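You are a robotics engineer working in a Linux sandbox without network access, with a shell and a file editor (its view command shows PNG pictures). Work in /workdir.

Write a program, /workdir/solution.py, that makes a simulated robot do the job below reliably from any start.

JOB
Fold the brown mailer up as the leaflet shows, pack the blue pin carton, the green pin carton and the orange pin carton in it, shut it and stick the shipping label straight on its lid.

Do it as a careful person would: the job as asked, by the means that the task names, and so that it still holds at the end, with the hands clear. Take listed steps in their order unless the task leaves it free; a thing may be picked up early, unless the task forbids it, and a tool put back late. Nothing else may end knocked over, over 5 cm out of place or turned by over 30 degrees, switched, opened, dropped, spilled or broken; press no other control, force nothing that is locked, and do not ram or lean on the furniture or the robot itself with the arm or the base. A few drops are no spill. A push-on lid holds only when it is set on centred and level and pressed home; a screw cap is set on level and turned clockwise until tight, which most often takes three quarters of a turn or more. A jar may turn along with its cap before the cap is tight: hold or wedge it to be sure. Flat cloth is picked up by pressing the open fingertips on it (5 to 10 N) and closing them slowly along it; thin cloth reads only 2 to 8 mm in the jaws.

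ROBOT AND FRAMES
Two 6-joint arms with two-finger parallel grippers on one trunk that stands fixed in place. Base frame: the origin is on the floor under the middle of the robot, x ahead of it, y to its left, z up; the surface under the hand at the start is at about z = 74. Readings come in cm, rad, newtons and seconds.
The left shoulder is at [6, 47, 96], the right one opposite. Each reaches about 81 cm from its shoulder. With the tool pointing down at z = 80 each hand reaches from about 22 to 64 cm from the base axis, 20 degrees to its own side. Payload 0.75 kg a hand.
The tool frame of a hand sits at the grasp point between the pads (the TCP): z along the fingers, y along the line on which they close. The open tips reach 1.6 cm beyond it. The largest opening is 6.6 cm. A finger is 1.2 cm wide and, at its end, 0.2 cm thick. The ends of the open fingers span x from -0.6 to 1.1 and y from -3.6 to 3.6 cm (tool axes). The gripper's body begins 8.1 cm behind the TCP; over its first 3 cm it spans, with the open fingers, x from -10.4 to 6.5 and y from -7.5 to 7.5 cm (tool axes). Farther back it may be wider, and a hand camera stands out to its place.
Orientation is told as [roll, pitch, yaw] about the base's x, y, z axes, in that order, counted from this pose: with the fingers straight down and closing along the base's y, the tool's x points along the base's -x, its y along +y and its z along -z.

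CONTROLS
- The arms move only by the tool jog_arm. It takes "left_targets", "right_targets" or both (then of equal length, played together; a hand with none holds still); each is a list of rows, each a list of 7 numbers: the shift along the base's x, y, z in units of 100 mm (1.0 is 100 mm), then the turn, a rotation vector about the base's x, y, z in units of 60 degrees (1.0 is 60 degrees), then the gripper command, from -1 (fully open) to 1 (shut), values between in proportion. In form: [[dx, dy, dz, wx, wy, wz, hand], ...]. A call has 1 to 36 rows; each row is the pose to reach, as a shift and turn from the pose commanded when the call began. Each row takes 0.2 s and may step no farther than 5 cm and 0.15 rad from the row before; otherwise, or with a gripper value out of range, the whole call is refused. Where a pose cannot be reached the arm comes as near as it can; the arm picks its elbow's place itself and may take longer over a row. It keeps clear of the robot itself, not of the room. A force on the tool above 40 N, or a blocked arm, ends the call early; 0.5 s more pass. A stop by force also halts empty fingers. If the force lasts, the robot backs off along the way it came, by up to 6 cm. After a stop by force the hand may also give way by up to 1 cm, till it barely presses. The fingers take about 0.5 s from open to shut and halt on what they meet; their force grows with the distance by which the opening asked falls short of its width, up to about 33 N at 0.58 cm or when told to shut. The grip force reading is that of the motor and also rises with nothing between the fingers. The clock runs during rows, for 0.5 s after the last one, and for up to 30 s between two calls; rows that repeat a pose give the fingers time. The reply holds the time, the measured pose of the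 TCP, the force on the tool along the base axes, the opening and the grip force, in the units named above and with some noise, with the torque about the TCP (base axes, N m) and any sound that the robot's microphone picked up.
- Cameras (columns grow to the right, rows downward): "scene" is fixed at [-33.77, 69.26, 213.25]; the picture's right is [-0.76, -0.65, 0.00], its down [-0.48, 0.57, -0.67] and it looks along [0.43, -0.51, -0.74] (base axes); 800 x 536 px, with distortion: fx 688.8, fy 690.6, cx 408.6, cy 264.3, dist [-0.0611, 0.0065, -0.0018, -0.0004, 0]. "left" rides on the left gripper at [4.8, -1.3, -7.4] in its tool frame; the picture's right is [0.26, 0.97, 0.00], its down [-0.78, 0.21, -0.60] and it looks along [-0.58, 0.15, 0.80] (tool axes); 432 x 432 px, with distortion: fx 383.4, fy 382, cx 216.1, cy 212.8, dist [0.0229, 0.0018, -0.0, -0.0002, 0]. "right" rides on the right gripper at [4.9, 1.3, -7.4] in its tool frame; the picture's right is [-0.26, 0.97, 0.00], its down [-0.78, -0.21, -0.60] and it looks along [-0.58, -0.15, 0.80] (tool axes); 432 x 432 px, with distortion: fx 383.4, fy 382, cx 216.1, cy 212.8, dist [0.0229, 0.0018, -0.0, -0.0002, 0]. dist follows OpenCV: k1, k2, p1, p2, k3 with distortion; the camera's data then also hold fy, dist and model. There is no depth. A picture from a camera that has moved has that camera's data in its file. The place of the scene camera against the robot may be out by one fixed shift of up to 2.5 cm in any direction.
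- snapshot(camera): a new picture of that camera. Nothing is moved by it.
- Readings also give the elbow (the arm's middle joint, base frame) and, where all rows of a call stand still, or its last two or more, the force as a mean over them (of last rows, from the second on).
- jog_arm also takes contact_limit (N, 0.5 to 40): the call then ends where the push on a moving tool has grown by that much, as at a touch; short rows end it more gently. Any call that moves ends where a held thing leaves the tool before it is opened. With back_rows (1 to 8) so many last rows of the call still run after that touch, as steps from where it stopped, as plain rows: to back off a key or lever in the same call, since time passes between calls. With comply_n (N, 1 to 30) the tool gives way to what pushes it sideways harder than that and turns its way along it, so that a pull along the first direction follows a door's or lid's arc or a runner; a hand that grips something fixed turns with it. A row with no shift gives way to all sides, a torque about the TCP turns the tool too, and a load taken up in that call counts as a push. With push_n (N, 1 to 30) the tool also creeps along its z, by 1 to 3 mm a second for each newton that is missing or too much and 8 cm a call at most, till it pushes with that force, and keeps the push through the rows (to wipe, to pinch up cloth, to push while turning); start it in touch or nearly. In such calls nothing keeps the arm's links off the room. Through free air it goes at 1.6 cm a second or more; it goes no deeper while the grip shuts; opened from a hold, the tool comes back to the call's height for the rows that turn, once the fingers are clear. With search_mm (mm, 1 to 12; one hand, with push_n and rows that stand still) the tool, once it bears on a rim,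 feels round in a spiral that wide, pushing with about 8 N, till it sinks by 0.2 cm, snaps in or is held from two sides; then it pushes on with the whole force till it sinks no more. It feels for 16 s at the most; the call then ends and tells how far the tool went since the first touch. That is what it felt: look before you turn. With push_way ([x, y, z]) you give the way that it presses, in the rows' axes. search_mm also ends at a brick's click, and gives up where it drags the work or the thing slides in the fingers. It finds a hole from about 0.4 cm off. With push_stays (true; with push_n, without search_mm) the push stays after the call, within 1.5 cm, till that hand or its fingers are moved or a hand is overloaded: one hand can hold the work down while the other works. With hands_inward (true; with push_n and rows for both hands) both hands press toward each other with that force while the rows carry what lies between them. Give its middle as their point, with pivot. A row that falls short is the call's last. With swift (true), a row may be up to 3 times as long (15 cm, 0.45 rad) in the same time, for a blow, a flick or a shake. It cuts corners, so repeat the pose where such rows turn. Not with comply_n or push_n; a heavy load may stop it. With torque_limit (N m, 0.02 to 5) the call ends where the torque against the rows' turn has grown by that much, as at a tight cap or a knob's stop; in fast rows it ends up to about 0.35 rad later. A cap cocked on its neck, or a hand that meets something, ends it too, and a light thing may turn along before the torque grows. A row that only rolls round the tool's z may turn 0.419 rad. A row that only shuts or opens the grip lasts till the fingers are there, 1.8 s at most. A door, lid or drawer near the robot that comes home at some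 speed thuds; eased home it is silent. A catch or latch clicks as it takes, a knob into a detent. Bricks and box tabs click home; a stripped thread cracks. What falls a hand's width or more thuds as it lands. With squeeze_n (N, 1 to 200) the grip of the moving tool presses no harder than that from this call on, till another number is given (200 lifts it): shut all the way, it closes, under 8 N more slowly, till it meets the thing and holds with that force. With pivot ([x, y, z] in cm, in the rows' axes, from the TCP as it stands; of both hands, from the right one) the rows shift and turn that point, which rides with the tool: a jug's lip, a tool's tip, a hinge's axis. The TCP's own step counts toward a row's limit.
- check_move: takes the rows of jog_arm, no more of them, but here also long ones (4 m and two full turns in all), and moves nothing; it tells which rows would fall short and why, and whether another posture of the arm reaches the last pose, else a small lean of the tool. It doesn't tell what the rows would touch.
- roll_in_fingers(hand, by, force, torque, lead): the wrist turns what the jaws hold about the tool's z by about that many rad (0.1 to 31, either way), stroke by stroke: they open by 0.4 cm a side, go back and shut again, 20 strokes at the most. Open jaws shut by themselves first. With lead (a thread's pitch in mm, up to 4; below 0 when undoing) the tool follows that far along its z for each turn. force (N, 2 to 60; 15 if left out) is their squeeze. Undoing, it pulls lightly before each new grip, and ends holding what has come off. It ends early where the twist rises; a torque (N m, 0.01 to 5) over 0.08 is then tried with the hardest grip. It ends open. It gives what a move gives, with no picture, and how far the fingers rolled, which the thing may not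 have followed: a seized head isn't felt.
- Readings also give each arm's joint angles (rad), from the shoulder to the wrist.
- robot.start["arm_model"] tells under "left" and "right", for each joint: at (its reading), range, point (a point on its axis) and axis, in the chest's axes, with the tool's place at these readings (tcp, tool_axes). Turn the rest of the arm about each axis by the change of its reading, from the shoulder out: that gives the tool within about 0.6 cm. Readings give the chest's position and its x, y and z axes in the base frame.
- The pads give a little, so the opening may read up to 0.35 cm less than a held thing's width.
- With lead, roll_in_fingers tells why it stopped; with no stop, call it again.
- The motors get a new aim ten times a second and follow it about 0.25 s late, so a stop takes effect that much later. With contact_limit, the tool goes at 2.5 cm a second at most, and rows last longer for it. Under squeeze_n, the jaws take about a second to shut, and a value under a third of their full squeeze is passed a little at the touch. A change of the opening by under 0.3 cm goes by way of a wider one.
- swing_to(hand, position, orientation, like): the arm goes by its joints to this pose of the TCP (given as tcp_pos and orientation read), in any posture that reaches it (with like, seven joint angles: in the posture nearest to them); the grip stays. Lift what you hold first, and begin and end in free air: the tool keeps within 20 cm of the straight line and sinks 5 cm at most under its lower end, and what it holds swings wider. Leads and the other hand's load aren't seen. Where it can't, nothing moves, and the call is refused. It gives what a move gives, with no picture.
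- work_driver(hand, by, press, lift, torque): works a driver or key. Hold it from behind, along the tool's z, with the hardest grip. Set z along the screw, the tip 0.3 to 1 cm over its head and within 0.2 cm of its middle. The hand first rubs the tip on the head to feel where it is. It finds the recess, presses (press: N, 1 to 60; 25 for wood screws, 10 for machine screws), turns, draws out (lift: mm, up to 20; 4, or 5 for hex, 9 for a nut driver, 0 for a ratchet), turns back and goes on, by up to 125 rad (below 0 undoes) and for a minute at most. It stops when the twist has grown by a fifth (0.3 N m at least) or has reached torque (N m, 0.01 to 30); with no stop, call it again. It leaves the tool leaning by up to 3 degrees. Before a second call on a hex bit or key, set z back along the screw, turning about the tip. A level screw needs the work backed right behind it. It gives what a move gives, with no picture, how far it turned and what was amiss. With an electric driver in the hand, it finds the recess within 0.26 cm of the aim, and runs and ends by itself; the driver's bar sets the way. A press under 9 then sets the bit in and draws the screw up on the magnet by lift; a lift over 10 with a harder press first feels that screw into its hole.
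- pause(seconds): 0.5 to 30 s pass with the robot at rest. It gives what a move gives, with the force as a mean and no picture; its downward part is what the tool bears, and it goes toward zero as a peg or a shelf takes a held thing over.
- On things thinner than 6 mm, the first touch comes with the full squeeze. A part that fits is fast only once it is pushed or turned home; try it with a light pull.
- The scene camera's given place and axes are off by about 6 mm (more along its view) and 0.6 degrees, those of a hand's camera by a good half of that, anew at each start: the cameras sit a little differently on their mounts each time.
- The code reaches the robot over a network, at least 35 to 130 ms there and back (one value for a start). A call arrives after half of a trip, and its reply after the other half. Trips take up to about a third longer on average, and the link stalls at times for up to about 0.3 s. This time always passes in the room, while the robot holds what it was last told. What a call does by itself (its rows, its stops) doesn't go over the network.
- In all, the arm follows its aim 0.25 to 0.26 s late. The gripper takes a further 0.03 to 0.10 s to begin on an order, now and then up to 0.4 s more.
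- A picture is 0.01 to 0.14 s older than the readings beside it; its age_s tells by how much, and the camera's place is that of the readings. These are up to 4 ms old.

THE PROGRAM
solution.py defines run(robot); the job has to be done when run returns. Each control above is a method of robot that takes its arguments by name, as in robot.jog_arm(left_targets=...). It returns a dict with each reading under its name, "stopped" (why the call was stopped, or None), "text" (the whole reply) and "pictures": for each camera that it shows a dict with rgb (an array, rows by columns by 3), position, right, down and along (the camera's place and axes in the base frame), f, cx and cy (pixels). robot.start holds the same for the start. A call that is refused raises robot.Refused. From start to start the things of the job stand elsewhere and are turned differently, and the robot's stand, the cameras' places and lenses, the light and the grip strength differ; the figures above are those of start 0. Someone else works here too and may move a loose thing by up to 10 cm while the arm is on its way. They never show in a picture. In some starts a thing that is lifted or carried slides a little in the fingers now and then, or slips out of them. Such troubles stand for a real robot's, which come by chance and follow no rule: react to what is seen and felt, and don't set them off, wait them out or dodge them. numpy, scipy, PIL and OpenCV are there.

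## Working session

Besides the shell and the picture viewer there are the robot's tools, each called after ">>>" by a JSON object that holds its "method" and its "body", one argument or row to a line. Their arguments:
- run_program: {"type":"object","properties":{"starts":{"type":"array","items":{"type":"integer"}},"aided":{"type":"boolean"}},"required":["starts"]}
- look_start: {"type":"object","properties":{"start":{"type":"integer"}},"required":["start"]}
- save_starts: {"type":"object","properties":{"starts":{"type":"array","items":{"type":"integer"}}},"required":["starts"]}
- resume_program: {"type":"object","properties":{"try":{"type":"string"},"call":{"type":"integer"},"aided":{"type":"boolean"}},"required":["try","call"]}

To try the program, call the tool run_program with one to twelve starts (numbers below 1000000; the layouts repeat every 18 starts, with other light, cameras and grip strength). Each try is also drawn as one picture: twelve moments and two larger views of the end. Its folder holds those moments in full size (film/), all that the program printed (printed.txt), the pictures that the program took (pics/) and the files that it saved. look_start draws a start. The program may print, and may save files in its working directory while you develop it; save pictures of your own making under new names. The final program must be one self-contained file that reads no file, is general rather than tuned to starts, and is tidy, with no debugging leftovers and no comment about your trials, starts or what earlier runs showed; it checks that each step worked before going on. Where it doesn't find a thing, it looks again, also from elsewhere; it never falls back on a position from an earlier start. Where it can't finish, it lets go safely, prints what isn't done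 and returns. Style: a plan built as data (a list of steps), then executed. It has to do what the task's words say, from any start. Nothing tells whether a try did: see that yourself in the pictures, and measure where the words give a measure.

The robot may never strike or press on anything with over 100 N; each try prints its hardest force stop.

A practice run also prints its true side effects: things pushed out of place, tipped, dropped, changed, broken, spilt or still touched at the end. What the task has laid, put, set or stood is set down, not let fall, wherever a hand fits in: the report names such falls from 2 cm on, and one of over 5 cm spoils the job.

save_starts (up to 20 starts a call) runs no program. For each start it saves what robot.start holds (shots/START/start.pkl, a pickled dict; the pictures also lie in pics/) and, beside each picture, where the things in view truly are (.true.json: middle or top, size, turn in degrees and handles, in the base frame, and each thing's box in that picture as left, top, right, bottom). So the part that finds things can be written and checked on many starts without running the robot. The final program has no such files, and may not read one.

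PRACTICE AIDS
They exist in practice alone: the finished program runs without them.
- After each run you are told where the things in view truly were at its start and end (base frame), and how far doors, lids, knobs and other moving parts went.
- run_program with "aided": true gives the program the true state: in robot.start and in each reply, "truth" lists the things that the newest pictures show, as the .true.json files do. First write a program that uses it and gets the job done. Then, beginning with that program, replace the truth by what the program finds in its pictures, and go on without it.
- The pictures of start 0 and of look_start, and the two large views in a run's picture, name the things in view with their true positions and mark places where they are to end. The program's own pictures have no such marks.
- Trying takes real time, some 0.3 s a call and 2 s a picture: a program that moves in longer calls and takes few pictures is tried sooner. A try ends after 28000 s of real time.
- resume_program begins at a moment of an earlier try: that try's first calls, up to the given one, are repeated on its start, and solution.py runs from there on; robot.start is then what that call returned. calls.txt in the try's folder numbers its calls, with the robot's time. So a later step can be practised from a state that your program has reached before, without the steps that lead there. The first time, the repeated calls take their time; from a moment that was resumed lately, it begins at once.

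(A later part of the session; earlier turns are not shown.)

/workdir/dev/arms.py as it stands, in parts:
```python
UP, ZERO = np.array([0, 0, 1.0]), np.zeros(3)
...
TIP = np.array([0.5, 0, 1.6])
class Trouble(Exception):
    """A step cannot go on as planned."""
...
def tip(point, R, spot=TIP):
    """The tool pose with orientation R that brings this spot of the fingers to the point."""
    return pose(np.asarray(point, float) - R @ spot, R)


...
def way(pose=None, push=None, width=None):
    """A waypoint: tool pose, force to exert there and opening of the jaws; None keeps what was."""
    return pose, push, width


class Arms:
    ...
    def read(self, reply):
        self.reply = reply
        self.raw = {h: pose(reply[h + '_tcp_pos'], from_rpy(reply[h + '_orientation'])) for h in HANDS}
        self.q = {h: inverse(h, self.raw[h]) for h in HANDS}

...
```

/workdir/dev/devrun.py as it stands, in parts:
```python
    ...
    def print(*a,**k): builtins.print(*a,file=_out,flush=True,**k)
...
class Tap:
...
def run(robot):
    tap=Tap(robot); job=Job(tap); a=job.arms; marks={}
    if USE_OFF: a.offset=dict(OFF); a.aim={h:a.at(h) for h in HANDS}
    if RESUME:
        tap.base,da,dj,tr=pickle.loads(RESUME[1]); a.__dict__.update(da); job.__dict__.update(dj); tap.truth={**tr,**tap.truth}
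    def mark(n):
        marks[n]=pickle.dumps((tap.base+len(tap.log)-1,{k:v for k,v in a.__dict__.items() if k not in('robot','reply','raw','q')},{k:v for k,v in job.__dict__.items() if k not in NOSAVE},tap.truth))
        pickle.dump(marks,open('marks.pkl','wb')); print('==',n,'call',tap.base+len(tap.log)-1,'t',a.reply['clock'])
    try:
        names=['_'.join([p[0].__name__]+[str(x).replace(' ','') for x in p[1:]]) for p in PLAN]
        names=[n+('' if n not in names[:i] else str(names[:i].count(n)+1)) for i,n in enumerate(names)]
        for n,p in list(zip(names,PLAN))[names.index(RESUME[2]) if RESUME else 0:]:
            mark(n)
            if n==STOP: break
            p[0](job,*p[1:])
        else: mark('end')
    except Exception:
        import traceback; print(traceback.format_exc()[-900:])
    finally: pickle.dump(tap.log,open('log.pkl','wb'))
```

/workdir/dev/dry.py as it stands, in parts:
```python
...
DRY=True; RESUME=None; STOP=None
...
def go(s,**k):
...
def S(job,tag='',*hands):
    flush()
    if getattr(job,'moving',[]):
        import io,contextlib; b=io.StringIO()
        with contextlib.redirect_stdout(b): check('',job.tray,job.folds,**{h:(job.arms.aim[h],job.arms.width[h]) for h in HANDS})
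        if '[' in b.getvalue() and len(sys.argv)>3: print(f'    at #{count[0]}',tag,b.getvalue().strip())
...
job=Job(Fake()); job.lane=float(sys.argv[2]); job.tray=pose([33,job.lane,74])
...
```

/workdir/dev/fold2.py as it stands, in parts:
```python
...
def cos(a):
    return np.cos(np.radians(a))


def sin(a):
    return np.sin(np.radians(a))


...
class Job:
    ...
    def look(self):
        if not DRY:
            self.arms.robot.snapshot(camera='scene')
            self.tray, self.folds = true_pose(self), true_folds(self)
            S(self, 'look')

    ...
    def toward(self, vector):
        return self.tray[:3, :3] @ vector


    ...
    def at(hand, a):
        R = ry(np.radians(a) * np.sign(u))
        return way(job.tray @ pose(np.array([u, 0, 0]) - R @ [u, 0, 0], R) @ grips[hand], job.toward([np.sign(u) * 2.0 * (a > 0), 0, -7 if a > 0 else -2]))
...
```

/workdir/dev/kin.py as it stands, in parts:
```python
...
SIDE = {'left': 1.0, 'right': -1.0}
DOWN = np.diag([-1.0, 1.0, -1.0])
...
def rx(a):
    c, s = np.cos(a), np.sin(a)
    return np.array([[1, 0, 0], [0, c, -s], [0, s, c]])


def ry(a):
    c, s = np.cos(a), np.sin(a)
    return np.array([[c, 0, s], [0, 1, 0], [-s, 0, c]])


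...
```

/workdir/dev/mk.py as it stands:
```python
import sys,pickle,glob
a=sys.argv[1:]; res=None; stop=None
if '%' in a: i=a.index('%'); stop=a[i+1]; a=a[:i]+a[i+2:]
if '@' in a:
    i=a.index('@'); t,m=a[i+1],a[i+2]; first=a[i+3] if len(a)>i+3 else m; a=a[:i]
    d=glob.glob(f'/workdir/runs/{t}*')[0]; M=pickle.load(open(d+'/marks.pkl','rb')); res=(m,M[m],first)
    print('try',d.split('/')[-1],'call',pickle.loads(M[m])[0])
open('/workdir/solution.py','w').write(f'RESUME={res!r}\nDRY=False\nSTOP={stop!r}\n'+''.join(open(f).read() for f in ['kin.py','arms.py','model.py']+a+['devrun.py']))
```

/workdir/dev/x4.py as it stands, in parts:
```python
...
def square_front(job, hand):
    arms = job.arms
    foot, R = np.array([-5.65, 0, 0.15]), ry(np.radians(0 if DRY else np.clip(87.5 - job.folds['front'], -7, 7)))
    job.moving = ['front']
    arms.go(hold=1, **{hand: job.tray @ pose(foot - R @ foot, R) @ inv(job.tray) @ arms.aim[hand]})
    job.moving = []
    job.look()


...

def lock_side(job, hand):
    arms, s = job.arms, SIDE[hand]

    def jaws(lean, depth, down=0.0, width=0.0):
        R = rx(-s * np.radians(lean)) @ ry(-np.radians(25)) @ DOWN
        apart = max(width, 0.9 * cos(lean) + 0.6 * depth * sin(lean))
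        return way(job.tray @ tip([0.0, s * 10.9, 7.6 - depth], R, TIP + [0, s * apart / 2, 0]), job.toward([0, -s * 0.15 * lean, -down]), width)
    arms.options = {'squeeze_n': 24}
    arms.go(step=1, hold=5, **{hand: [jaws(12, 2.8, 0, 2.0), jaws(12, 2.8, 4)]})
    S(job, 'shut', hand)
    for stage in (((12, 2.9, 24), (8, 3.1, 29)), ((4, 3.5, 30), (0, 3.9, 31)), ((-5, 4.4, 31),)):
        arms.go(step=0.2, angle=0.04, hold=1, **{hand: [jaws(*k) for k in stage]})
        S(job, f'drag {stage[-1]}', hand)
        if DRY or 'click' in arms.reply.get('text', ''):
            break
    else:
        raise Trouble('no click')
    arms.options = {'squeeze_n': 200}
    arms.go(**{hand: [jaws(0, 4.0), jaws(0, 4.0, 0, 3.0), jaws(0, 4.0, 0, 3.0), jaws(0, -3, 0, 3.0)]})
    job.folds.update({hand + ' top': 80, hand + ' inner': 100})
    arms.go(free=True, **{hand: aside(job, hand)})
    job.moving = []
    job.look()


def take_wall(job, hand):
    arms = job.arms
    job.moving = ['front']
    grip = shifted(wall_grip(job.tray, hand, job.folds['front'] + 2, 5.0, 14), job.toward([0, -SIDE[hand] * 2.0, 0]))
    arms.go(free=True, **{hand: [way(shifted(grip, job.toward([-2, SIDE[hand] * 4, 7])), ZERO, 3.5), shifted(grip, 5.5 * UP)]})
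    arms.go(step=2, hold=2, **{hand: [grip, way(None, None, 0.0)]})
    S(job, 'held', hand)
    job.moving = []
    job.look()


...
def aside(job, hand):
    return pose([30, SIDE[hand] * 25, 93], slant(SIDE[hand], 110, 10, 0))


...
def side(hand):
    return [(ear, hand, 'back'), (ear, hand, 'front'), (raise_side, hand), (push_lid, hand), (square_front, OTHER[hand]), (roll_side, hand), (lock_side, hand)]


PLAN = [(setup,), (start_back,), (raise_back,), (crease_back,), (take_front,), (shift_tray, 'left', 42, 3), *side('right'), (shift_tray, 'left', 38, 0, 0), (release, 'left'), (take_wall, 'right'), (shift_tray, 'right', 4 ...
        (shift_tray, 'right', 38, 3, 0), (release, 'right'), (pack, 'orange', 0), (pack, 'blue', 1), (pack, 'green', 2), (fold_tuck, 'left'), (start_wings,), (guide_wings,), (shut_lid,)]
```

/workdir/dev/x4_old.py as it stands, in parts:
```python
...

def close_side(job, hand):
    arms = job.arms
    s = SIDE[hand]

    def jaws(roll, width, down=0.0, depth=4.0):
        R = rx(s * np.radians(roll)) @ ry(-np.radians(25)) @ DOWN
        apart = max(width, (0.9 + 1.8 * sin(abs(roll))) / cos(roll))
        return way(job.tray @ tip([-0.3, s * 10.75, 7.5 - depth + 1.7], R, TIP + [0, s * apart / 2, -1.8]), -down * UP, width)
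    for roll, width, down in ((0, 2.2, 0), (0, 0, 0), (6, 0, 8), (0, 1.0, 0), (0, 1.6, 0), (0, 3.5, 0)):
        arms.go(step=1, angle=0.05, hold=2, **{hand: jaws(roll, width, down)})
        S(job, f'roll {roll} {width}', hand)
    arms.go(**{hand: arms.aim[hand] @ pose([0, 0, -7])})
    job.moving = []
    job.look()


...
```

```bash
cd /workdir/dev; python3 - <<'E'
s=open('x4.py').read()
a=s.index('def lock_side'); b=s.index('def take_wall')
s=s[:a]+'''def astride(job, hand, lean, slack=0.0, down=0.0, reach=1.3, up=0.0):
    """The inner pad across the side wall's top edge and the outer fingertip against the wall."""
    s = SIDE[hand]
    R = rx(-s * np.radians(lean)) @ ry(-np.radians(np.interp(lean, (0, 55), (26, 8)))) @ DOWN
    apart = (0.95 + reach * sin(abs(lean))) / cos(lean)
    T = job.tray @ tip([-0.5, s * 10.0, 7.7 + up], R, TIP - [0, s * apart / 2, reach])
    return way(T, job.toward([0, -s * down * lean / 160, -down]), max(apart + slack, 0.0))


def lock_side(job, hand):
    arms, s = job.arms, SIDE[hand]
    arms.go(step=1, hold=2, **{hand: [astride(job, hand, 5, 0.8, reach=2.2), astride(job, hand, 5, -2, reach=2.2)]})
    S(job, 'shut', hand)
    arms.go(step=1, **{hand: [astride(job, hand, 5, 1.5, reach=2.2), astride(job, hand, 30, 1.5, up=0.6), astride(job, hand, 55, 0.6, up=0.5)]})
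    S(job, 'leaning', hand)
    arms.options = {'squeeze_n': 24}
    for stage in (((55, -0.1, 12), (55, -0.2, 30)), ((42, -0.3, 30), (30, -0.4, 30)), ((20, -0.6, 28),), ((10, -2, 28, 1.5),), ((2, -2, 30, 1.8),), ((-4, -2, 31, 2.2),)):
        arms.go(step=0.4, angle=0.08, hold=1, **{hand: [astride(job, hand, *k) for k in stage]})
        S(job, f'roll {stage[-1]}', hand)
        if 'click' in arms.reply.get('text', ''):
            break
    else:
        if not DRY:
            raise Trouble('no click')
    arms.options = {'squeeze_n': 200}
    arms.go(**{hand: [way(None, ZERO), way(None, None, 3.0), way(), astride(job, hand, 0, 2, up=5)]})
    job.folds.update({hand + ' top': 80, hand + ' inner': 100})
    arms.go(free=True, **{hand: aside(job, hand)})
    job.moving = []
    job.look()


'''+s[b:]
s=s.replace("np.clip(87.5 - job.folds['front'], -7, 7)","np.clip(0.7 * (87.5 - job.folds['front']), -7, 7)")
open('x4.py','w').write(s)
E
python3 dry.py fold2.py,x1.py,x4.py 3 2>&1 | grep -A8 "lock_side" | cut -c1-200 | head -30
cat > x6.py <<'E'
i=PLAN.index((lock_side,'right')); PLAN.insert(i,(square_front,'left'))
E
python3 mk.py fold2.py x1.py x4.py x6.py % pack_orange_0 @ 054 lock_side_right square_front_left2
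```

```text
== lock_side ('right',) 118 # 54
  #55 line 772 lock_side n=5: [r tuck 0.6 stub@1]
  #56 line 774 lock_side n=9: [r tuck 0.6 stub@0] [r sing 0.3 @4]
  #58 line 778 lock_side n=7: [r sing 0.3 @5]
  #62 line 778 lock_side n=3: [hands 1.9 stub-rail@1]
  #63 line 786 lock_side n=10: [hands 1.9 stub-rail@0]
== shift_tray ('left', 38, 0, 0) 135 # 64
== release ('left',) 138 # 65
== take_wall ('right',) 141 # 67
== shift_tray ('right', 42, -2) 145 # 69
== ear ('left', 'back') 149 # 72
  #76 line 681 ear n=2: [l left inner 0.7 finger@0] [l left wing 0.3 cam@1]
  #77 line 681 ear n=9: [l left wing 0.0 cam@0] [l left inner 0.0 stub@5]
  #78 line 681 ear n=10: [l left wing 0.0 cam@3] [l back 0.3 finger@9] [l lid 0.4 rail@9]
--
== lock_side ('left',) 208 # 101
  #102 line 772 lock_side n=5: [hands 2.0 rail-stub@1] [l tuck 0.6 stub@1]
  #103 line 774 lock_side n=9: [l tuck 0.6 stub@0] [hands 2.0 rail-stub@0] [l sing 0.3 @4]
  #105 line 778 lock_side n=7: [l sing 0.3 @5]
  #106 line 778 lock_side n=4: [l sing 0.3 @0]
  #108 line 778 lock_side n=3: [hands 1.5 rail-stub@1]
  #109 line 778 lock_side n=3: [hands 0.7 rail-stub@1]
  #110 line 786 lock_side n=10: [hands 0.7 rail-stub@0]
== shift_tray ('right', 38, 3, 0) 226 # 111
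== release ('right',) 229 # 112
== pack ('orange', 0) 233 # 114
  #117 line 833 pack n=18: [l lid 0.2 rail@17] [l tuck 0.3 rail@17]
  #118 line 836 pack n=7: [l lid 0.0 rail@3] [l tuck 0.3 rail@0]
  #119 line 838 pack n=10: [l front 0.0 finger@0] [l lid 0.0 rail@0] [l tuck 0.3 rail@5]
== pack ('blue', 1) 246 # 119
try 054_start7 call 103
```

>>> {"method": "resume_program", "body": {
  "try": "054_start7",
  "call": 103,
  "aided": true
}}

```text
start 7: the program ran to its end; ended at 199 s after 10 calls; force stops 0; side effects: mailer front is still touched; mailer right side is still touched; mailer right inner is still touched; picture: runs/055_start7/film.png
truly, at the start (base frame, cm): brown mailer middle [34.5, -1.0, 74.1], turned -88.0 degrees; blue pin carton middle [51.0, 28.6, 74.8], turned -180.0 degrees; brown mailer inside top [34.9, -1.0, 74.3], turned -88.0 degrees; green pin carton middle [52.8, 21.8, 74.8], turned -9.0 degrees; orange pin carton middle [55.2, 35.8, 74.8], turned -17.0 degrees; shipping label middle [43.1, -52.7, 81.5], turned -108.0 degrees; brown mailer right outer wall middle [35.1, -15.5, 74.1], turned to -0.0 degrees (shut 90.0, open 0.0); brown mailer left inner wall middle [33.7, 21.4, 74.1], turned to 0.0 degrees (shut 90.0, open 0.0); brown mailer right front ear middle [25.8, -14.4, 74.1], turned to -0.0 degrees (shut 90.0, open 0.0); brown mailer left wall top middle [33.8, 17.5, 74.1], turned to 0.0 degrees (shut 90.0, open 0.0); brown mailer right wall top middle [35.2, -19.5, 74.1], turned to 0.0 degrees (shut 90.0, open 0.0); brown mailer front wall middle [25.2, -1.4, 74.1], turned to -0.0 degrees (shut 90.0, open 0.0); brown mailer right back ear middle [44.2, -13.7, 74.1], turned to 0.0 degrees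 (shut 90.0, open 0.0); brown mailer left outer wall middle [34.0, 13.5, 74.1], turned to -0.0 degrees (shut 90.0, open 0.0); brown mailer back wall middle [43.8, -0.7, 74.1], turned to -0.0 degrees (shut 90.0, open 0.0); brown mailer left back ear middle [43.2, 12.3, 74.1], turned to 0.0 degrees (shut 90.0, open 0.0)
truly, at the end (base frame, cm): brown mailer middle [42.3, 3.2, 74.1], turned -89.0 degrees; blue pin carton middle [34.3, 48.1, 74.8], turned -90.0 degrees; brown mailer inside top [42.7, 3.2, 74.3], turned -89.0 degrees; green pin carton middle [26.4, 47.9, 74.8], turned 90.0 degrees; orange pin carton middle [42.4, 48.6, 74.8], turned -91.0 degrees; shipping label middle [43.1, -52.7, 81.5], turned -108.0 degrees; brown mailer right wall top middle [42.4, -7.3, 81.6], turned to 59.6 degrees (shut 90.0, open 0.0); brown mailer right inner wall middle [42.4, -7.0, 78.2], turned to 120.1 degrees (shut 90.0, open 0.0); brown mailer right front ear middle [39.3, -7.3, 77.7], turned to 90.0 degrees (shut 90.0, open 0.0); brown mailer right outer wall middle [42.4, -7.6, 77.8], turned to 90.4 degrees (shut 90.0, open 0.0); brown mailer right back ear middle [45.7, -7.3, 77.8], turned to 90.0 degrees (shut 90.0, open 0.0); brown mailer left front ear middle [36.5, 16.2, 77.7], turned to 0.1 degrees (shut 90.0, open 0.0); brown mailer front wall middle [36.7, 3.2, 77.8], turned to 90.0 degrees (shut 90.0, open 0.0); brown mailer right lid wing middle [48.4, -9.2, 86.9], turned to 0.1 degrees (shut 90.0, open 0.0); brown mailer left outer wall middle [42.2, 17.7, 74.2], turned to 0.5 degrees (shut 90.0, open 0.0); brown mailer back wall middle [48.1, 3.3, 77.8], turned to 87.9 degrees (shut 90.0, open 0.0)
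truly, parts that move: brown mailer right outer wall turns from 90 (shut) to 0 (open) degrees: -0 at the start, -0 to 90.4 on the way, 90.4 at the end; brown mailer left inner wall turns from 90 (shut) to 0 (open) degrees: 0 at the start, 0 to 29.2 on the way, 29.2 at the end; brown mailer right front ear turns from 90 (shut) to 0 (open) degrees: -0 at the start, -0 to 90.2 on the way, 90 at the end; brown mailer left wall top turns from 90 (shut) to 0 (open) degrees: 0 at the start, 0 to 0.5 on the way, 0.5 at the end; brown mailer right wall top turns from 90 (shut) to 0 (open) degrees: 0 at the start, 0 to 59.6 on the way, 59.6 at the end; brown mailer front wall turns from 90 (shut) to 0 (open) degrees: -0 at the start, -0 to 90.8 on the way, 90 at the end; brown mailer right back ear turns from 90 (shut) to 0 (open) degrees: 0 at the start, 0 to 90.1 on the way, 90 at the end; brown mailer left outer wall turns from 90 (shut) to 0 (open) degrees: -0 at the start, -0 to 0.7 on the way, 0.5 at the end
```

```bash
cd /workdir; ls runs | tail -1; cat $(ls -d runs/* | tail -1)/out.txt | cut -c1-200
```

```text
055_start7
== square_front_left2 call 103 t 182.5
[105] look | [42.5, 3.3, 74.1] y2 t0 front=91 back=88 Li~29 Lbe=-17 Ro=90 Rt~14 Ri=139 Rfe=90 Rbe=90
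== lock_side_right call 105 t 183.5
[106] shut r: e[-0.76  0.43 -0.32] F[-4. -2.  0.] w1.57 | [42.7, 3.4, 74.2] y3 t0 front=90 back=88 Li~29 Lbe=-17 Ro=90 Rt~14 Ri=139 Rfe=90 Rbe=90
[107] leaning r: e[ 0.34 -0.47 -0.05] F[ 0. -1.  2.] w4.14 | [42.7, 3.4, 74.2] y3 t0 front=90 back=88 Li~29 Lbe=-17 Ro=80 Rt~14 Ri=105 Rfe=89 Rbe=88
[108] roll (55, -0.2, 30) r: e[ 0.09 -0.11 -0.44] F[ 8. -2. 24.] w3.55 | [42.7, 3.4, 74.1] y3 t0 front=90 back=88 Li~29 Lbe=-17 Ro=88 Rt~14 Ri=128 Rfe=89 Rbe=89
[109] roll (30, -0.4, 30) r: e[-0.89  0.1  -1.21] F[ 4.  2. 12.] w1.93 | [42.3, 3.2, 74.2] y1 t0 front=90 back=88 Li~29 Lbe=-17 Ro=90 Rt~14 Ri=138 Rfe=90 Rbe=90
[110] roll (20, -0.6, 28) r: e[-1.02  0.08 -1.5 ] F[ 1.  1. 17.] w1.53 | [42.3, 3.2, 74.1] y0 t0 front=90 back=88 Li~29 Lbe=-17 Ro=90 Rt~14 Ri=133 Rfe=90 Rbe=90
[111] roll (10, -2, 28, 1.5) r: e[-1.17  0.01 -1.63] F[-2. -0. 18.] w1.13 | [42.3, 3.2, 74.1] y0 t0 front=90 back=88 Li~29 Lbe=-17 Ro=90 Rt~14 Ri=126 Rfe=90 Rbe=90
[112] roll (2, -2, 30, 1.8) r: e[-1.34 -0.08 -1.83] F[-4. -0. 19.] w0.94 | [42.3, 3.2, 74.1] y0 t0 front=90 back=88 Li~29 Lbe=-17 Ro=90 Rt~14 Ri=123 Rfe=90 Rbe=90
[113] roll (-4, -2, 31, 2.2) r: e[-1.51  0.09 -1.72] F[-7. -4. 22.] w0.88 | [42.3, 3.2, 74.1] y1 t0 front=90 back=88 Li~29 Lbe=-17 Ro=90 Rt~14 Ri=120 Rfe=90 Rbe=90
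Traceback (most recent call last):
  File "solution.py", line 1299, in run
    p[0](job,*p[1:])
    ~~~~^^^^^^^^^^^^
  File "solution.py", line 1081, in lock_side
    raise Trouble('no click')
<run_path>.Trouble: no click
```

```bash
cd /workdir/dev; python3 - <<'E'
s=open('x4.py').read()
a=s.index('def lock_side'); b=s.index("        arms.go(step=0.4, angle=0.08, hold=1, **{hand: [astride")
s=s[:a]+'''def press_ridge(job, hand):
    arms = job.arms
    arms.go(step=1.2, **{hand: [astride(job, hand, 15, 2.5, reach=2.2, up=0.3), astride(job, hand, 45, 2.5, up=1.2), astride(job, hand, 68, 1.2, reach=1.0, up=1.5)]})
    S(job, 'leaning', hand)
    for stage in (((68, 0, 4, 1.0, 0.3), (68, -0.1, 16, 1.0)), ((68, -0.2, 33, 1.0, -0.2),)):
        arms.go(step=0.5, hold=2, **{hand: [astride(job, hand, *k) for k in stage]})
        S(job, f'press {stage[-1]}', hand)
    arms.go(step=1.2, **{hand: [astride(job, hand, 68, 0.5, 0, 1.0, 0.6), astride(job, hand, 50, 1.2, up=1.0), astride(job, hand, 30, 1.0, up=0.3)]})
    S(job, 'eased', hand)


def lock_side(job, hand):
    arms, s = job.arms, SIDE[hand]
    arms.options = {'squeeze_n': 24}
    for stage in (((30, -0.3, 3), (30, -2, 10), (30, -2, 18)), ((30, -2, 26),), ((20, -2, 26),), ((10, -2, 26, 1.5),), ((2, -2, 30, 1.8),), ((-4, -2, 31, 2.2),)):
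'''+s[b:]
s=s.replace("(roll_side, hand), (lock_side, hand)","(roll_side, hand), (press_ridge, hand), (lock_side, hand)")
s=s.replace("np.clip(0.7 * (87.5","np.clip(0.9 * (87.5")
open('x4.py','w').write(s)
E
cat > x6.py <<'E'
i=PLAN.index((press_ridge,'right')); PLAN.insert(i,(square_front,'left'))
E
python3 mk.py fold2.py x1.py x4.py x6.py % pack_orange_0 @ 055 lock_side_right square_front_left2
```

```text
try 055_start7 call 105
```

>>> {"method": "resume_program", "body": {
  "try": "055_start7",
  "call": 105,
  "aided": true
}}

```text
start 7: the program ran to its end; ended at 206 s after 12 calls; force stops 0; side effects: mailer front is still touched; mailer right side is still touched; mailer right inner is still touched; picture: runs/056_start7/film.png
truly, at the start (base frame, cm): brown mailer middle [34.5, -1.0, 74.1], turned -88.0 degrees; blue pin carton middle [51.0, 28.6, 74.8], turned -180.0 degrees; brown mailer inside top [34.9, -1.0, 74.3], turned -88.0 degrees; green pin carton middle [52.8, 21.8, 74.8], turned -9.0 degrees; orange pin carton middle [55.2, 35.8, 74.8], turned -17.0 degrees; shipping label middle [43.1, -52.7, 81.5], turned -108.0 degrees; brown mailer right outer wall middle [35.1, -15.5, 74.1], turned to -0.0 degrees (shut 90.0, open 0.0); brown mailer left inner wall middle [33.7, 21.4, 74.1], turned to 0.0 degrees (shut 90.0, open 0.0); brown mailer right front ear middle [25.8, -14.4, 74.1], turned to -0.0 degrees (shut 90.0, open 0.0); brown mailer left wall top middle [33.8, 17.5, 74.1], turned to 0.0 degrees (shut 90.0, open 0.0); brown mailer right wall top middle [35.2, -19.5, 74.1], turned to 0.0 degrees (shut 90.0, open 0.0); brown mailer front wall middle [25.2, -1.4, 74.1], turned to -0.0 degrees (shut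 90.0, open 0.0); brown mailer right back ear middle [44.2, -13.7, 74.1], turned to 0.0 degrees (shut 90.0, open 0.0); brown mailer left outer wall middle [34.0, 13.5, 74.1], turned to -0.0 degrees (shut 90.0, open 0.0); brown mailer back wall middle [43.8, -0.7, 74.1], turned to -0.0 degrees (shut 90.0, open 0.0); brown mailer left back ear middle [43.2, 12.3, 74.1], turned to 0.0 degrees (shut 90.0, open 0.0)
truly, at the end (base frame, cm): brown mailer middle [42.6, 3.5, 74.1], turned -88.0 degrees; blue pin carton middle [34.3, 48.1, 74.8], turned -90.0 degrees; brown mailer inside top [43.0, 3.5, 74.3], turned -88.0 degrees; green pin carton middle [26.4, 47.9, 74.8], turned 90.0 degrees; orange pin carton middle [42.4, 48.6, 74.8], turned -91.0 degrees; shipping label middle [43.1, -52.7, 81.5], turned -108.0 degrees; brown mailer right wall top middle [42.9, -7.0, 81.6], turned to 60.2 degrees (shut 90.0, open 0.0); brown mailer right inner wall middle [42.9, -6.7, 78.2], turned to 119.4 degrees (shut 90.0, open 0.0); brown mailer right outer wall middle [42.9, -7.3, 77.8], turned to 90.3 degrees (shut 90.0, open 0.0); brown mailer right front ear middle [39.5, -7.1, 77.8], turned to 89.9 degrees (shut 90.0, open 0.0); brown mailer left front ear middle [36.2, 16.3, 77.7], turned to 0.1 degrees (shut 90.0, open 0.0); brown mailer front wall middle [36.6, 3.2, 77.8], turned to 85.8 degrees (shut 90.0, open 0.0); brown mailer right lid wing middle [49.1, -8.7, 86.9], turned to 0.1 degrees (shut 90.0, open 0.0); brown mailer left outer wall middle [42.0, 17.9, 74.2], turned to 0.4 degrees (shut 90.0, open 0.0); brown mailer back wall middle [48.4, 3.7, 77.8], turned to 87.4 degrees (shut 90.0, open 0.0); brown mailer left back ear middle [48.7, 16.6, 77.6], turned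 to -17.2 degrees (shut 90.0, open 0.0)
truly, parts that move: brown mailer right outer wall turns from 90 (shut) to 0 (open) degrees: -0 at the start, -0 to 90.4 on the way, 90.3 at the end; brown mailer left inner wall turns from 90 (shut) to 0 (open) degrees: 0 at the start, 0 to 0 on the way, 0 at the end; brown mailer right front ear turns from 90 (shut) to 0 (open) degrees: -0 at the start, -0 to 90 on the way, 89.9 at the end; brown mailer left wall top turns from 90 (shut) to 0 (open) degrees: 0 at the start, 0 to 0 on the way, 0 at the end; brown mailer right wall top turns from 90 (shut) to 0 (open) degrees: 0 at the start, 0 to 60.2 on the way, 60.2 at the end; brown mailer front wall turns from 90 (shut) to 0 (open) degrees: -0 at the start, -0 to 90.8 on the way, 85.8 at the end; brown mailer right back ear turns from 90 (shut) to 0 (open) degrees: 0 at the start, 0 to 0 on the way, 0 at the end; brown mailer left outer wall turns from 90 (shut) to 0 (open) degrees: -0 at the start, -0 to 0.6 on the way, 0.4 at the end
```

```bash
cd /workdir; ls runs | tail -1; cat $(ls -d runs/* | tail -1)/out.txt | cut -c1-200
```

```text
056_start7
== square_front_left2 call 105 t 183.6
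[107] look | [42.6, 3.4, 74.2] y2 t0 front=91 back=88 Li~29 Lbe=-17 Ro=90 Rt=14 Ri=139 Rfe=90 Rbe~90
== press_ridge_right call 107 t 184.7
[108] leaning r: e[ 0.34 -0.41 -0.03] F[-2. -2.  3.] w6.26 | [42.6, 3.4, 74.2] y2 t0 front=86 back=88 Li~29 Lbe=-17 Ro=80 Ri=79 Rfe=88 Rbe~90
[109] press (68, -0.1, 16, 1.0) r: e[-0.12 -0.13 -0.66] F[ 1. -6. 14.] w5.44 | [42.6, 3.4, 74.1] y2 t0 front=86 back=88 Li~29 Lbe=-17 Ro=84 Rt=6 Ri=120 Rfe=89 Rbe~90
[110] press (68, -0.2, 33, 1.0, -0.2) r: e[-0.12 -0.15 -0.47] F[  2. -13.  31.] w5.42 | [42.6, 3.4, 74.1] y2 t0 front=86 back=88 Li~29 Lbe=-17 Ro=84 Rt=5 Ri=121 Rfe=89 Rbe~90
[111] eased r: e[-0.15 -0.07 -0.21] F[-0. -1. -1.] w2.88 | [42.6, 3.5, 74.2] y2 t0 front=86 back=87 Li~29 Lbe=-17 Ro=84 Rt=5 Ri=116 Rfe=89 Rbe~90
== lock_side_right call 111 t 196.1
[112] roll (30, -2, 18) r: e[-0.09  0.01 -0.05] F[ 2. -3. 21.] w1.43 | [42.6, 3.5, 74.1] y2 t0 front=86 back=87 Li~29 Lbe=-17 Ro=90 Rt=6 Ri=142 Rfe=90 Rbe~90
[113] roll (30, -2, 26) r: e[-0.09 -0.   -0.05] F[-0. -5. 24.] w1.43 | [42.6, 3.5, 74.1] y2 t0 front=86 back=87 Li~29 Lbe=-17 Ro=90 Rt=8 Ri=142 Rfe=90 Rbe~90
[114] roll (20, -2, 26) r: e[-0.21  0.05 -0.36] F[ 2. -2. 20.] w1.28 | [42.6, 3.5, 74.1] y2 t0 front=86 back=87 Li~29 Lbe=-17 Ro=90 Rt=19 Ri=137 Rfe=90 Rbe~90
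[115] roll (10, -2, 26, 1.5) r: e[-0.36  0.08 -0.44] F[-1. -2. 23.] w1.13 | [42.6, 3.5, 74.1] y2 t0 front=86 back=87 Li~29 Lbe~-17 Ro=90 Rt=33 Ri=131 Rfe=90 Rbe~90
[116] roll (2, -2, 30, 1.8) r: e[-0.76  0.01 -1.71] F[ 3.  4. 18.] w0.82 | [42.6, 3.5, 74.1] y2 t0 front=86 back=87 Li~29 Lbe=-17 Ro=90 Rt=58 Ri=122 Rfe=90 Rbe~90
[117] roll (-4, -2, 31, 2.2) r: e[-0.96  0.13 -1.47] F[-1.  2. 18.] w0.86 | [42.6, 3.5, 74.1] y2 t0 front=86 back=87 Li~29 Lbe=-17 Ro=90 Rt=60 Ri=119 Rfe=90 Rbe~90
Traceback (most recent call last):
  File "solution.py", line 1306, in run
    p[0](job,*p[1:])
    ~~~~^^^^^^^^^^^^
  File "solution.py", line 1088, in lock_side
    raise Trouble('no click')
<run_path>.Trouble: no click
```

```bash
cd /workdir/dev; python3 - <<'E'
s=open('x4.py').read()
s=s.replace('''def press_ridge(job, hand):''','''def close_side(job, hand):
    arms = job.arms
    arms.options = {'squeeze_n': 24}
    arms.go(step=1, hold=3, **{hand: [astride(job, hand, 10, 0.6, reach=2.6), astride(job, hand, 10, -2, 4, 2.6)]})
    arms.go(step=0.3, angle=0.05, hold=2, **{hand: [astride(job, hand, 8, -2, 26, 2.8), astride(job, hand, 0, -2, 30, 3.6)]})
    S(job, 'dragged', hand)
    arms.options = {'squeeze_n': 200}
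    arms.go(**{hand: [astride(job, hand, 0, -2, 0, 3.6), astride(job, hand, 0, 1.5, 0, 3.6)]})


def press_ridge(job, hand):''')
s=s.replace("(roll_side, hand), (press_ridge, hand)","(roll_side, hand), (close_side, hand), (press_ridge, hand)")
open('x4.py','w').write(s)
s=open('devrun.py').read()
s=s.replace("import traceback; print(traceback.format_exc()[-900:])","import traceback; print(traceback.format_exc()[-500:]); mark('fail')")
open('devrun.py','w').write(s)
E
python3 mk.py fold2.py x1.py x4.py % pack_orange_0 @ 056 press_ridge_right close_side_right
```

```text
try 056_start7 call 107
```

>>> {"method": "resume_program", "body": {
  "try": "056_start7",
  "call": 107,
  "aided": true
}}

```text
start 7: the program ran to its end; ended at 212 s after 13 calls; force stops 0; side effects: mailer front is still touched; mailer right side is still touched; mailer right inner is still touched; picture: runs/057_start7/film.png
truly, at the start (base frame, cm): brown mailer middle [34.5, -1.0, 74.1], turned -88.0 degrees; blue pin carton middle [51.0, 28.6, 74.8], turned -180.0 degrees; brown mailer inside top [34.9, -1.0, 74.3], turned -88.0 degrees; green pin carton middle [52.8, 21.8, 74.8], turned -9.0 degrees; orange pin carton middle [55.2, 35.8, 74.8], turned -17.0 degrees; shipping label middle [43.1, -52.7, 81.5], turned -108.0 degrees; brown mailer right outer wall middle [35.1, -15.5, 74.1], turned to -0.0 degrees (shut 90.0, open 0.0); brown mailer left inner wall middle [33.7, 21.4, 74.1], turned to 0.0 degrees (shut 90.0, open 0.0); brown mailer right front ear middle [25.8, -14.4, 74.1], turned to -0.0 degrees (shut 90.0, open 0.0); brown mailer left wall top middle [33.8, 17.5, 74.1], turned to 0.0 degrees (shut 90.0, open 0.0); brown mailer right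 wall top middle [35.2, -19.5, 74.1], turned to 0.0 degrees (shut 90.0, open 0.0); brown mailer front wall middle [25.2, -1.4, 74.1], turned to -0.0 degrees (shut 90.0, open 0.0); brown mailer right back ear middle [44.2, -13.7, 74.1], turned to 0.0 degrees (shut 90.0, open 0.0); brown mailer left outer wall middle [34.0, 13.5, 74.1], turned to -0.0 degrees (shut 90.0, open 0.0); brown mailer back wall middle [43.8, -0.7, 74.1], turned to -0.0 degrees (shut 90.0, open 0.0); brown mailer left back ear middle [43.2, 12.3, 74.1], turned to 0.0 degrees (shut 90.0, open 0.0)
truly, at the end (base frame, cm): brown mailer middle [42.6, 3.6, 74.1], turned -87.0 degrees; blue pin carton middle [34.3, 48.1, 74.8], turned -90.0 degrees; brown mailer inside top [43.0, 3.6, 74.3], turned -87.0 degrees; green pin carton middle [26.4, 47.9, 74.8], turned 90.0 degrees; orange pin carton middle [42.4, 48.6, 74.8], turned -91.0 degrees; shipping label middle [43.1, -52.7, 81.5], turned -108.0 degrees; brown mailer right wall top middle [43.1, -6.9, 81.6], turned to 60.1 degrees (shut 90.0, open 0.0); brown mailer right inner wall middle [43.1, -6.6, 78.2], turned to 119.5 degrees (shut 90.0, open 0.0); brown mailer right front ear middle [39.7, -7.1, 77.8], turned to 90.0 degrees (shut 90.0, open 0.0); brown mailer right outer wall middle [43.1, -7.2, 77.8], turned to 90.3 degrees (shut 90.0, open 0.0); brown mailer left front ear middle [36.2, 16.3, 77.6], turned to 0.1 degrees (shut 90.0, open 0.0); brown mailer front wall middle [36.7, 3.3, 77.8], turned to 85.7 degrees (shut 90.0, open 0.0); brown mailer right lid wing middle [49.3, -8.6, 86.9], turned to 0.1 degrees (shut 90.0, open 0.0); brown mailer left outer wall middle [42.0, 18.0, 74.2], turned to 0.3 degrees (shut 90.0, open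 0.0); brown mailer back wall middle [48.5, 3.8, 77.8], turned to 87.4 degrees (shut 90.0, open 0.0); brown mailer left back ear middle [48.6, 16.7, 77.6], turned to -17.2 degrees (shut 90.0, open 0.0)
truly, parts that move: brown mailer right outer wall turns from 90 (shut) to 0 (open) degrees: -0 at the start, -0 to 90.4 on the way, 90.3 at the end; brown mailer left inner wall turns from 90 (shut) to 0 (open) degrees: 0 at the start, 0 to 0 on the way, 0 at the end; brown mailer right front ear turns from 90 (shut) to 0 (open) degrees: -0 at the start, -0 to 90.1 on the way, 90 at the end; brown mailer left wall top turns from 90 (shut) to 0 (open) degrees: 0 at the start, 0 to 0 on the way, 0 at the end; brown mailer right wall top turns from 90 (shut) to 0 (open) degrees: 0 at the start, 0 to 60.1 on the way, 60.1 at the end; brown mailer front wall turns from 90 (shut) to 0 (open) degrees: -0 at the start, -0 to 90.8 on the way, 85.7 at the end; brown mailer right back ear turns from 90 (shut) to 0 (open) degrees: 0 at the start, 0 to 0 on the way, 0 at the end; brown mailer left outer wall turns from 90 (shut) to 0 (open) degrees: -0 at the start, -0 to 0.6 on the way, 0.3 at the end
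```

```bash
cd /workdir; ls runs | tail -1; cat $(ls -d runs/* | tail -1)/out.txt | cut -c1-200
```

```text
057_start7
== close_side_right call 107 t 184.8
[109] dragged r: e[-1.08  0.01 -0.67] F[-6. -5. 29.] w0.82 | [42.7, 3.5, 74.1] y3 t0 front=88 back=88 Li~29 Lbe=-17 Ro=90 Rt=59 Ri=120 Rfe=90 Rbe~90
== press_ridge_right call 110 t 191.2
[111] leaning r: e[ 0.37 -0.38 -0.17] F[-3. -2.  1.] w6.19 | [42.7, 3.6, 74.2] y3 t0 front=86 back=88 Li~29 Lbe=-17 Ro=79 Rt=29 Ri=80 Rfe=88 Rbe~90
[112] press (68, -0.1, 16, 1.0) r: e[-0.25 -0.03 -0.7 ] F[ 0. -6. 13.] w5.52 | [42.7, 3.6, 74.1] y3 t0 front=86 back=88 Li~29 Lbe=-17 Ro=83 Rt=35 Ri=92 Rfe=88 Rbe~90
[113] press (68, -0.2, 33, 1.0, -0.2) r: e[-0.23 -0.06 -0.5 ] F[  4. -12.  31.] w5.48 | [42.7, 3.6, 74.1] y3 t0 front=86 back=88 Li~29 Lbe=-17 Ro=83 Rt=36 Ri=92 Rfe=88 Rbe~90
[114] eased r: e[-0.16 -0.02 -0.24] F[-0.  1. -2.] w2.83 | [42.7, 3.6, 74.2] y3 t0 front=86 back=87 Li~29 Lbe=-17 Ro=83 Rt=30 Ri=95 Rfe=88 Rbe~90
== lock_side_right call 114 t 203.0
[115] roll (30, -2, 18) r: e[-0.16  0.05 -0.02] F[ 1. -3. 22.] w1.45 | [42.6, 3.6, 74.1] y3 t0 front=86 back=87 Li~29 Lbe=-17 Ro=90 Rt=24 Ri=134 Rfe=90 Rbe~90
[116] roll (30, -2, 26) r: e[-0.15  0.06 -0.03] F[ 1. -4. 26.] w1.45 | [42.6, 3.6, 74.1] y3 t0 front=86 back=87 Li~29 Lbe=-17 Ro=90 Rt=26 Ri=133 Rfe=90 Rbe~90
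[117] roll (20, -2, 26) r: e[-0.25  0.11 -0.38] F[-1. -3. 23.] w1.26 | [42.6, 3.6, 74.1] y3 t0 front=86 back=87 Li~29 Lbe=-17 Ro=90 Rt=38 Ri=128 Rfe=90 Rbe~90
[118] roll (10, -2, 26, 1.5) r: e[-0.43  0.11 -0.84] F[ 1. -2. 20.] w1.03 | [42.6, 3.6, 74.1] y3 t0 front=86 back=87 Li~29 Lbe=-17 Ro=90 Rt=50 Ri=124 Rfe=90 Rbe~90
[119] roll (2, -2, 30, 1.8) r: e[-0.64  0.07 -0.79] F[-2. -2. 25.] w0.84 | [42.6, 3.6, 74.1] y3 t0 front=86 back=87 Li~29 Lbe=-17 Ro=90 Rt=57 Ri=122 Rfe=90 Rbe~90
[120] roll (-4, -2, 31, 2.2) r: e[-0.85  0.24 -0.57] F[-5. -4. 27.] w0.84 | [42.6, 3.6, 74.1] y3 t0 front=86 back=87 Li~29 Lbe=-17 Ro=90 Rt=60 Ri=120 Rfe=90 Rbe~90
Traceback (most recent call last):
  File "solution.py", line 1315, in run
    p[0](job,*p[1:])
    ~~~~^^^^^^^^^^^^
  File "solution.py", line 1098, in lock_side
    raise Trouble('no click')
<run_path>.Trouble: no click

== fail call 120 t 211.9
```

```bash
cd /workdir/dev; python3 - <<'E'
s=open('x4.py').read()
s=s.replace("TIP - [0, s * apart / 2, reach])","TIP - [0, s * (apart + max(slack, 0)) / 2, reach])")
a=s.index('def press_ridge'); b=s.index('def lock_side')
s=s[:a]+'''def press_ridge(job, hand):
    arms = job.arms
    arms.go(step=1.2, **{hand: [astride(job, hand, 15, 1.5, reach=2.2, up=0.3), astride(job, hand, 40, 1.5, up=1.0), astride(job, hand, 63, 0.6, reach=1.0, up=1.3)]})
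    S(job, 'leaning', hand)
    for stage in (((63, -0.5, 3, 1.0, 0.8), (63, -0.5, 12, 1.0, 0.3)), ((63, 0.3, 30, 1.0),), ((58, 0.8, 33, 1.0, -0.1),)):
        arms.go(step=0.4, hold=1, **{hand: [astride(job, hand, *k) for k in stage]})
        S(job, f'press {stage[-1]}', hand)


'''+s[b:]
s=s.replace("((30, -0.3, 3), (30, -2, 10), (30, -2, 18)), ((30, -2, 26),), ((20, -2, 26),)","((45, 0.2, 24, 1.1),), ((32, -0.3, 22),), ((20, -2, 22),)")
open('x4.py','w').write(s)
E
python3 mk.py fold2.py x1.py x4.py % pack_orange_0 @ 057 press_ridge_right
```

```text
try 057_start7 call 110
```

>>> {"method": "resume_program", "body": {
  "try": "057_start7",
  "call": 110,
  "aided": true
}}

```text
start 7: the program ran to its end; ended at 209 s after 10 calls; force stops 0; side effects: mailer front is still touched; mailer right side is still touched; mailer right inner is still touched; picture: runs/058_start7/film.png
truly, at the start (base frame, cm): brown mailer middle [34.5, -1.0, 74.1], turned -88.0 degrees; blue pin carton middle [51.0, 28.6, 74.8], turned -180.0 degrees; brown mailer inside top [34.9, -1.0, 74.3], turned -88.0 degrees; green pin carton middle [52.8, 21.8, 74.8], turned -9.0 degrees; orange pin carton middle [55.2, 35.8, 74.8], turned -17.0 degrees; shipping label middle [43.1, -52.7, 81.5], turned -108.0 degrees; brown mailer right outer wall middle [35.1, -15.5, 74.1], turned to -0.0 degrees (shut 90.0, open 0.0); brown mailer left inner wall middle [33.7, 21.4, 74.1], turned to 0.0 degrees (shut 90.0, open 0.0); brown mailer right front ear middle [25.8, -14.4, 74.1], turned to -0.0 degrees (shut 90.0, open 0.0); brown mailer left wall top middle [33.8, 17.5, 74.1], turned to 0.0 degrees (shut 90.0, open 0.0); brown mailer right wall top middle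 [35.2, -19.5, 74.1], turned to 0.0 degrees (shut 90.0, open 0.0); brown mailer front wall middle [25.2, -1.4, 74.1], turned to -0.0 degrees (shut 90.0, open 0.0); brown mailer right back ear middle [44.2, -13.7, 74.1], turned to 0.0 degrees (shut 90.0, open 0.0); brown mailer left outer wall middle [34.0, 13.5, 74.1], turned to -0.0 degrees (shut 90.0, open 0.0); brown mailer back wall middle [43.8, -0.7, 74.1], turned to -0.0 degrees (shut 90.0, open 0.0); brown mailer left back ear middle [43.2, 12.3, 74.1], turned to 0.0 degrees (shut 90.0, open 0.0)
truly, at the end (base frame, cm): brown mailer middle [42.3, 3.3, 74.1], turned -89.0 degrees; blue pin carton middle [34.3, 48.1, 74.8], turned -90.0 degrees; brown mailer inside top [42.7, 3.3, 74.3], turned -89.0 degrees; green pin carton middle [26.4, 47.9, 74.8], turned 90.0 degrees; orange pin carton middle [42.4, 48.6, 74.8], turned -91.0 degrees; shipping label middle [43.1, -52.7, 81.5], turned -108.0 degrees; brown mailer right front ear middle [39.1, -7.2, 77.8], turned to 89.9 degrees (shut 90.0, open 0.0); brown mailer right inner wall middle [42.4, -6.9, 78.0], turned to 103.6 degrees (shut 90.0, open 0.0); brown mailer right outer wall middle [42.4, -7.5, 77.8], turned to 90.3 degrees (shut 90.0, open 0.0); brown mailer right wall top middle [42.4, -7.1, 81.5], turned to 76.7 degrees (shut 90.0, open 0.0); brown mailer left front ear middle [36.3, 16.2, 77.7], turned to 0.1 degrees (shut 90.0, open 0.0); brown mailer front wall middle [36.4, 3.2, 77.8], turned to 86.2 degrees (shut 90.0, open 0.0); brown mailer left outer wall middle [42.1, 17.8, 74.2], turned to 0.4 degrees (shut 90.0, open 0.0); brown mailer right lid wing middle [48.6, -9.0, 86.9], turned to 0.1 degrees (shut 90.0, open 0.0); brown mailer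 back wall middle [48.1, 3.4, 77.8], turned to 87.4 degrees (shut 90.0, open 0.0); brown mailer left back ear middle [48.7, 16.3, 77.6], turned to -17.2 degrees (shut 90.0, open 0.0)
truly, parts that move: brown mailer right outer wall turns from 90 (shut) to 0 (open) degrees: -0 at the start, -0 to 90.4 on the way, 90.3 at the end; brown mailer left inner wall turns from 90 (shut) to 0 (open) degrees: 0 at the start, 0 to 0 on the way, 0 at the end; brown mailer right front ear turns from 90 (shut) to 0 (open) degrees: -0 at the start, -0 to 90.1 on the way, 89.9 at the end; brown mailer left wall top turns from 90 (shut) to 0 (open) degrees: 0 at the start, 0 to 0 on the way, 0 at the end; brown mailer right wall top turns from 90 (shut) to 0 (open) degrees: 0 at the start, 0 to 79.5 on the way, 76.7 at the end; brown mailer front wall turns from 90 (shut) to 0 (open) degrees: -0 at the start, -0 to 90.8 on the way, 86.2 at the end; brown mailer right back ear turns from 90 (shut) to 0 (open) degrees: 0 at the start, 0 to 0 on the way, 0 at the end; brown mailer left outer wall turns from 90 (shut) to 0 (open) degrees: -0 at the start, -0 to 0.6 on the way, 0.4 at the end
```

```bash
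cd /workdir; ls runs | tail -1; cat $(ls -d runs/* | tail -1)/out.txt | cut -c1-200
```

```text
058_start7
== press_ridge_right call 110 t 191.2
[111] leaning r: e[ 0.36 -0.35 -0.04] F[-1. -2.  2.] w4.68 | [42.6, 3.5, 74.2] y2 t0 front=86 back=88 Li~29 Lbe=-17 Ro=81 Rt=30 Ri=81 Rfe=88 Rbe~90
[112] press (63, -0.5, 12, 1.0, 0.3) r: e[ 0.25 -0.19 -0.17] F[-2. -9. 15.] w3.76 | [42.6, 3.5, 74.1] y2 t0 front=86 back=88 Li~29 Lbe=-17 Ro=88 Rt=35 Ri=101 Rfe=89 Rbe~90
[113] press (63, 0.3, 30, 1.0) r: e[-0.43  0.15 -0.91] F[ 9. -3. 21.] w4.98 | [42.5, 3.4, 74.1] y2 t0 front=86 back=88 Li~29 Lbe=-17 Ro=87 Rt=64 Ri=80 Rfe=89 Rbe~90
[114] press (58, 0.8, 33, 1.0, -0.1) r: e[-0.98  0.47 -1.08] F[ 6. -0. 15.] w4.62 | [42.4, 3.4, 74.1] y1 t0 front=86 back=88 Li~29 Lbe=-17 Ro=88 Rt=79 Ri=75 Rfe=89 Rbe~90
== lock_side_right call 114 t 199.1
[115] roll (45, 0.2, 24, 1.1) r: e[-1.35  0.34 -1.66] F[3. 1. 7.] w3.28 | [42.3, 3.3, 74.2] y1 t0 front=86 back=88 Li~29 Lbe=-17 Ro=88 Rt=80 Ri=72 Rfe=89 Rbe~90
[116] roll (32, -0.3, 22) r: e[-1.39  0.15 -1.67] F[2. 3. 5.] w2.31 | [42.3, 3.3, 74.2] y1 t0 front=86 back=88 Li~29 Lbe=-17 Ro=89 Rt=79 Ri=82 Rfe=89 Rbe~90
[117] roll (20, -2, 22) r: e[-1.43  0.05 -1.9 ] F[0. 1. 9.] w1.6 | [42.3, 3.3, 74.1] y1 t0 front=86 back=88 Li~29 Lbe=-17 Ro=89 Rt=79 Ri=90 Rfe=89 Rbe~90
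[118] roll (10, -2, 26, 1.5) r: e[-1.59  0.04 -1.91] F[-2. -2. 16.] w1.43 | [42.3, 3.3, 74.1] y1 t0 front=86 back=88 Li~29 Lbe=-17 Ro=89 Rt=79 Ri=90 Rfe=89 Rbe~90
[119] roll (2, -2, 30, 1.8) r: e[-1.79 -0.12 -2.62] F[-2.  1. 13.] w0.86 | [42.3, 3.3, 74.1] y1 t0 front=86 back=87 Li~29 Lbe=-17 Ro=90 Rt=74 Ri=106 Rfe=90 Rbe~90
[120] roll (-4, -2, 31, 2.2) r: e[-2.    0.05 -2.37] F[-6. -0. 17.] w0.92 | [42.3, 3.3, 74.1] y1 t0 front=86 back=87 Li~29 Lbe=-17 Ro=90 Rt=77 Ri=104 Rfe=90 Rbe~90
Traceback (most recent call last):
  File "solution.py", line 1313, in run
    p[0](job,*p[1:])
    ~~~~^^^^^^^^^^^^
  File "solution.py", line 1096, in lock_side
    raise Trouble('no click')
<run_path>.Trouble: no click

== fail call 120 t 208.6
```

```bash
cd /workdir/dev; cat > x6.py <<'E'
def more(job, hand):
    arms=job.arms
    for f in (24,29,33,36):
        arms.go(step=0.2, hold=2, **{hand: way(arms.at(hand), -f*UP)})
        S(job,f'more {f} g{arms.reply[hand+"_grip_force"]}',hand)
        if 'click' in arms.reply['text']: break
PLAN=[(more,'right')]
E
python3 mk.py fold2.py x1.py x4.py x6.py @ 058 fail more_right
```

```text
try 058_start7 call 120
```

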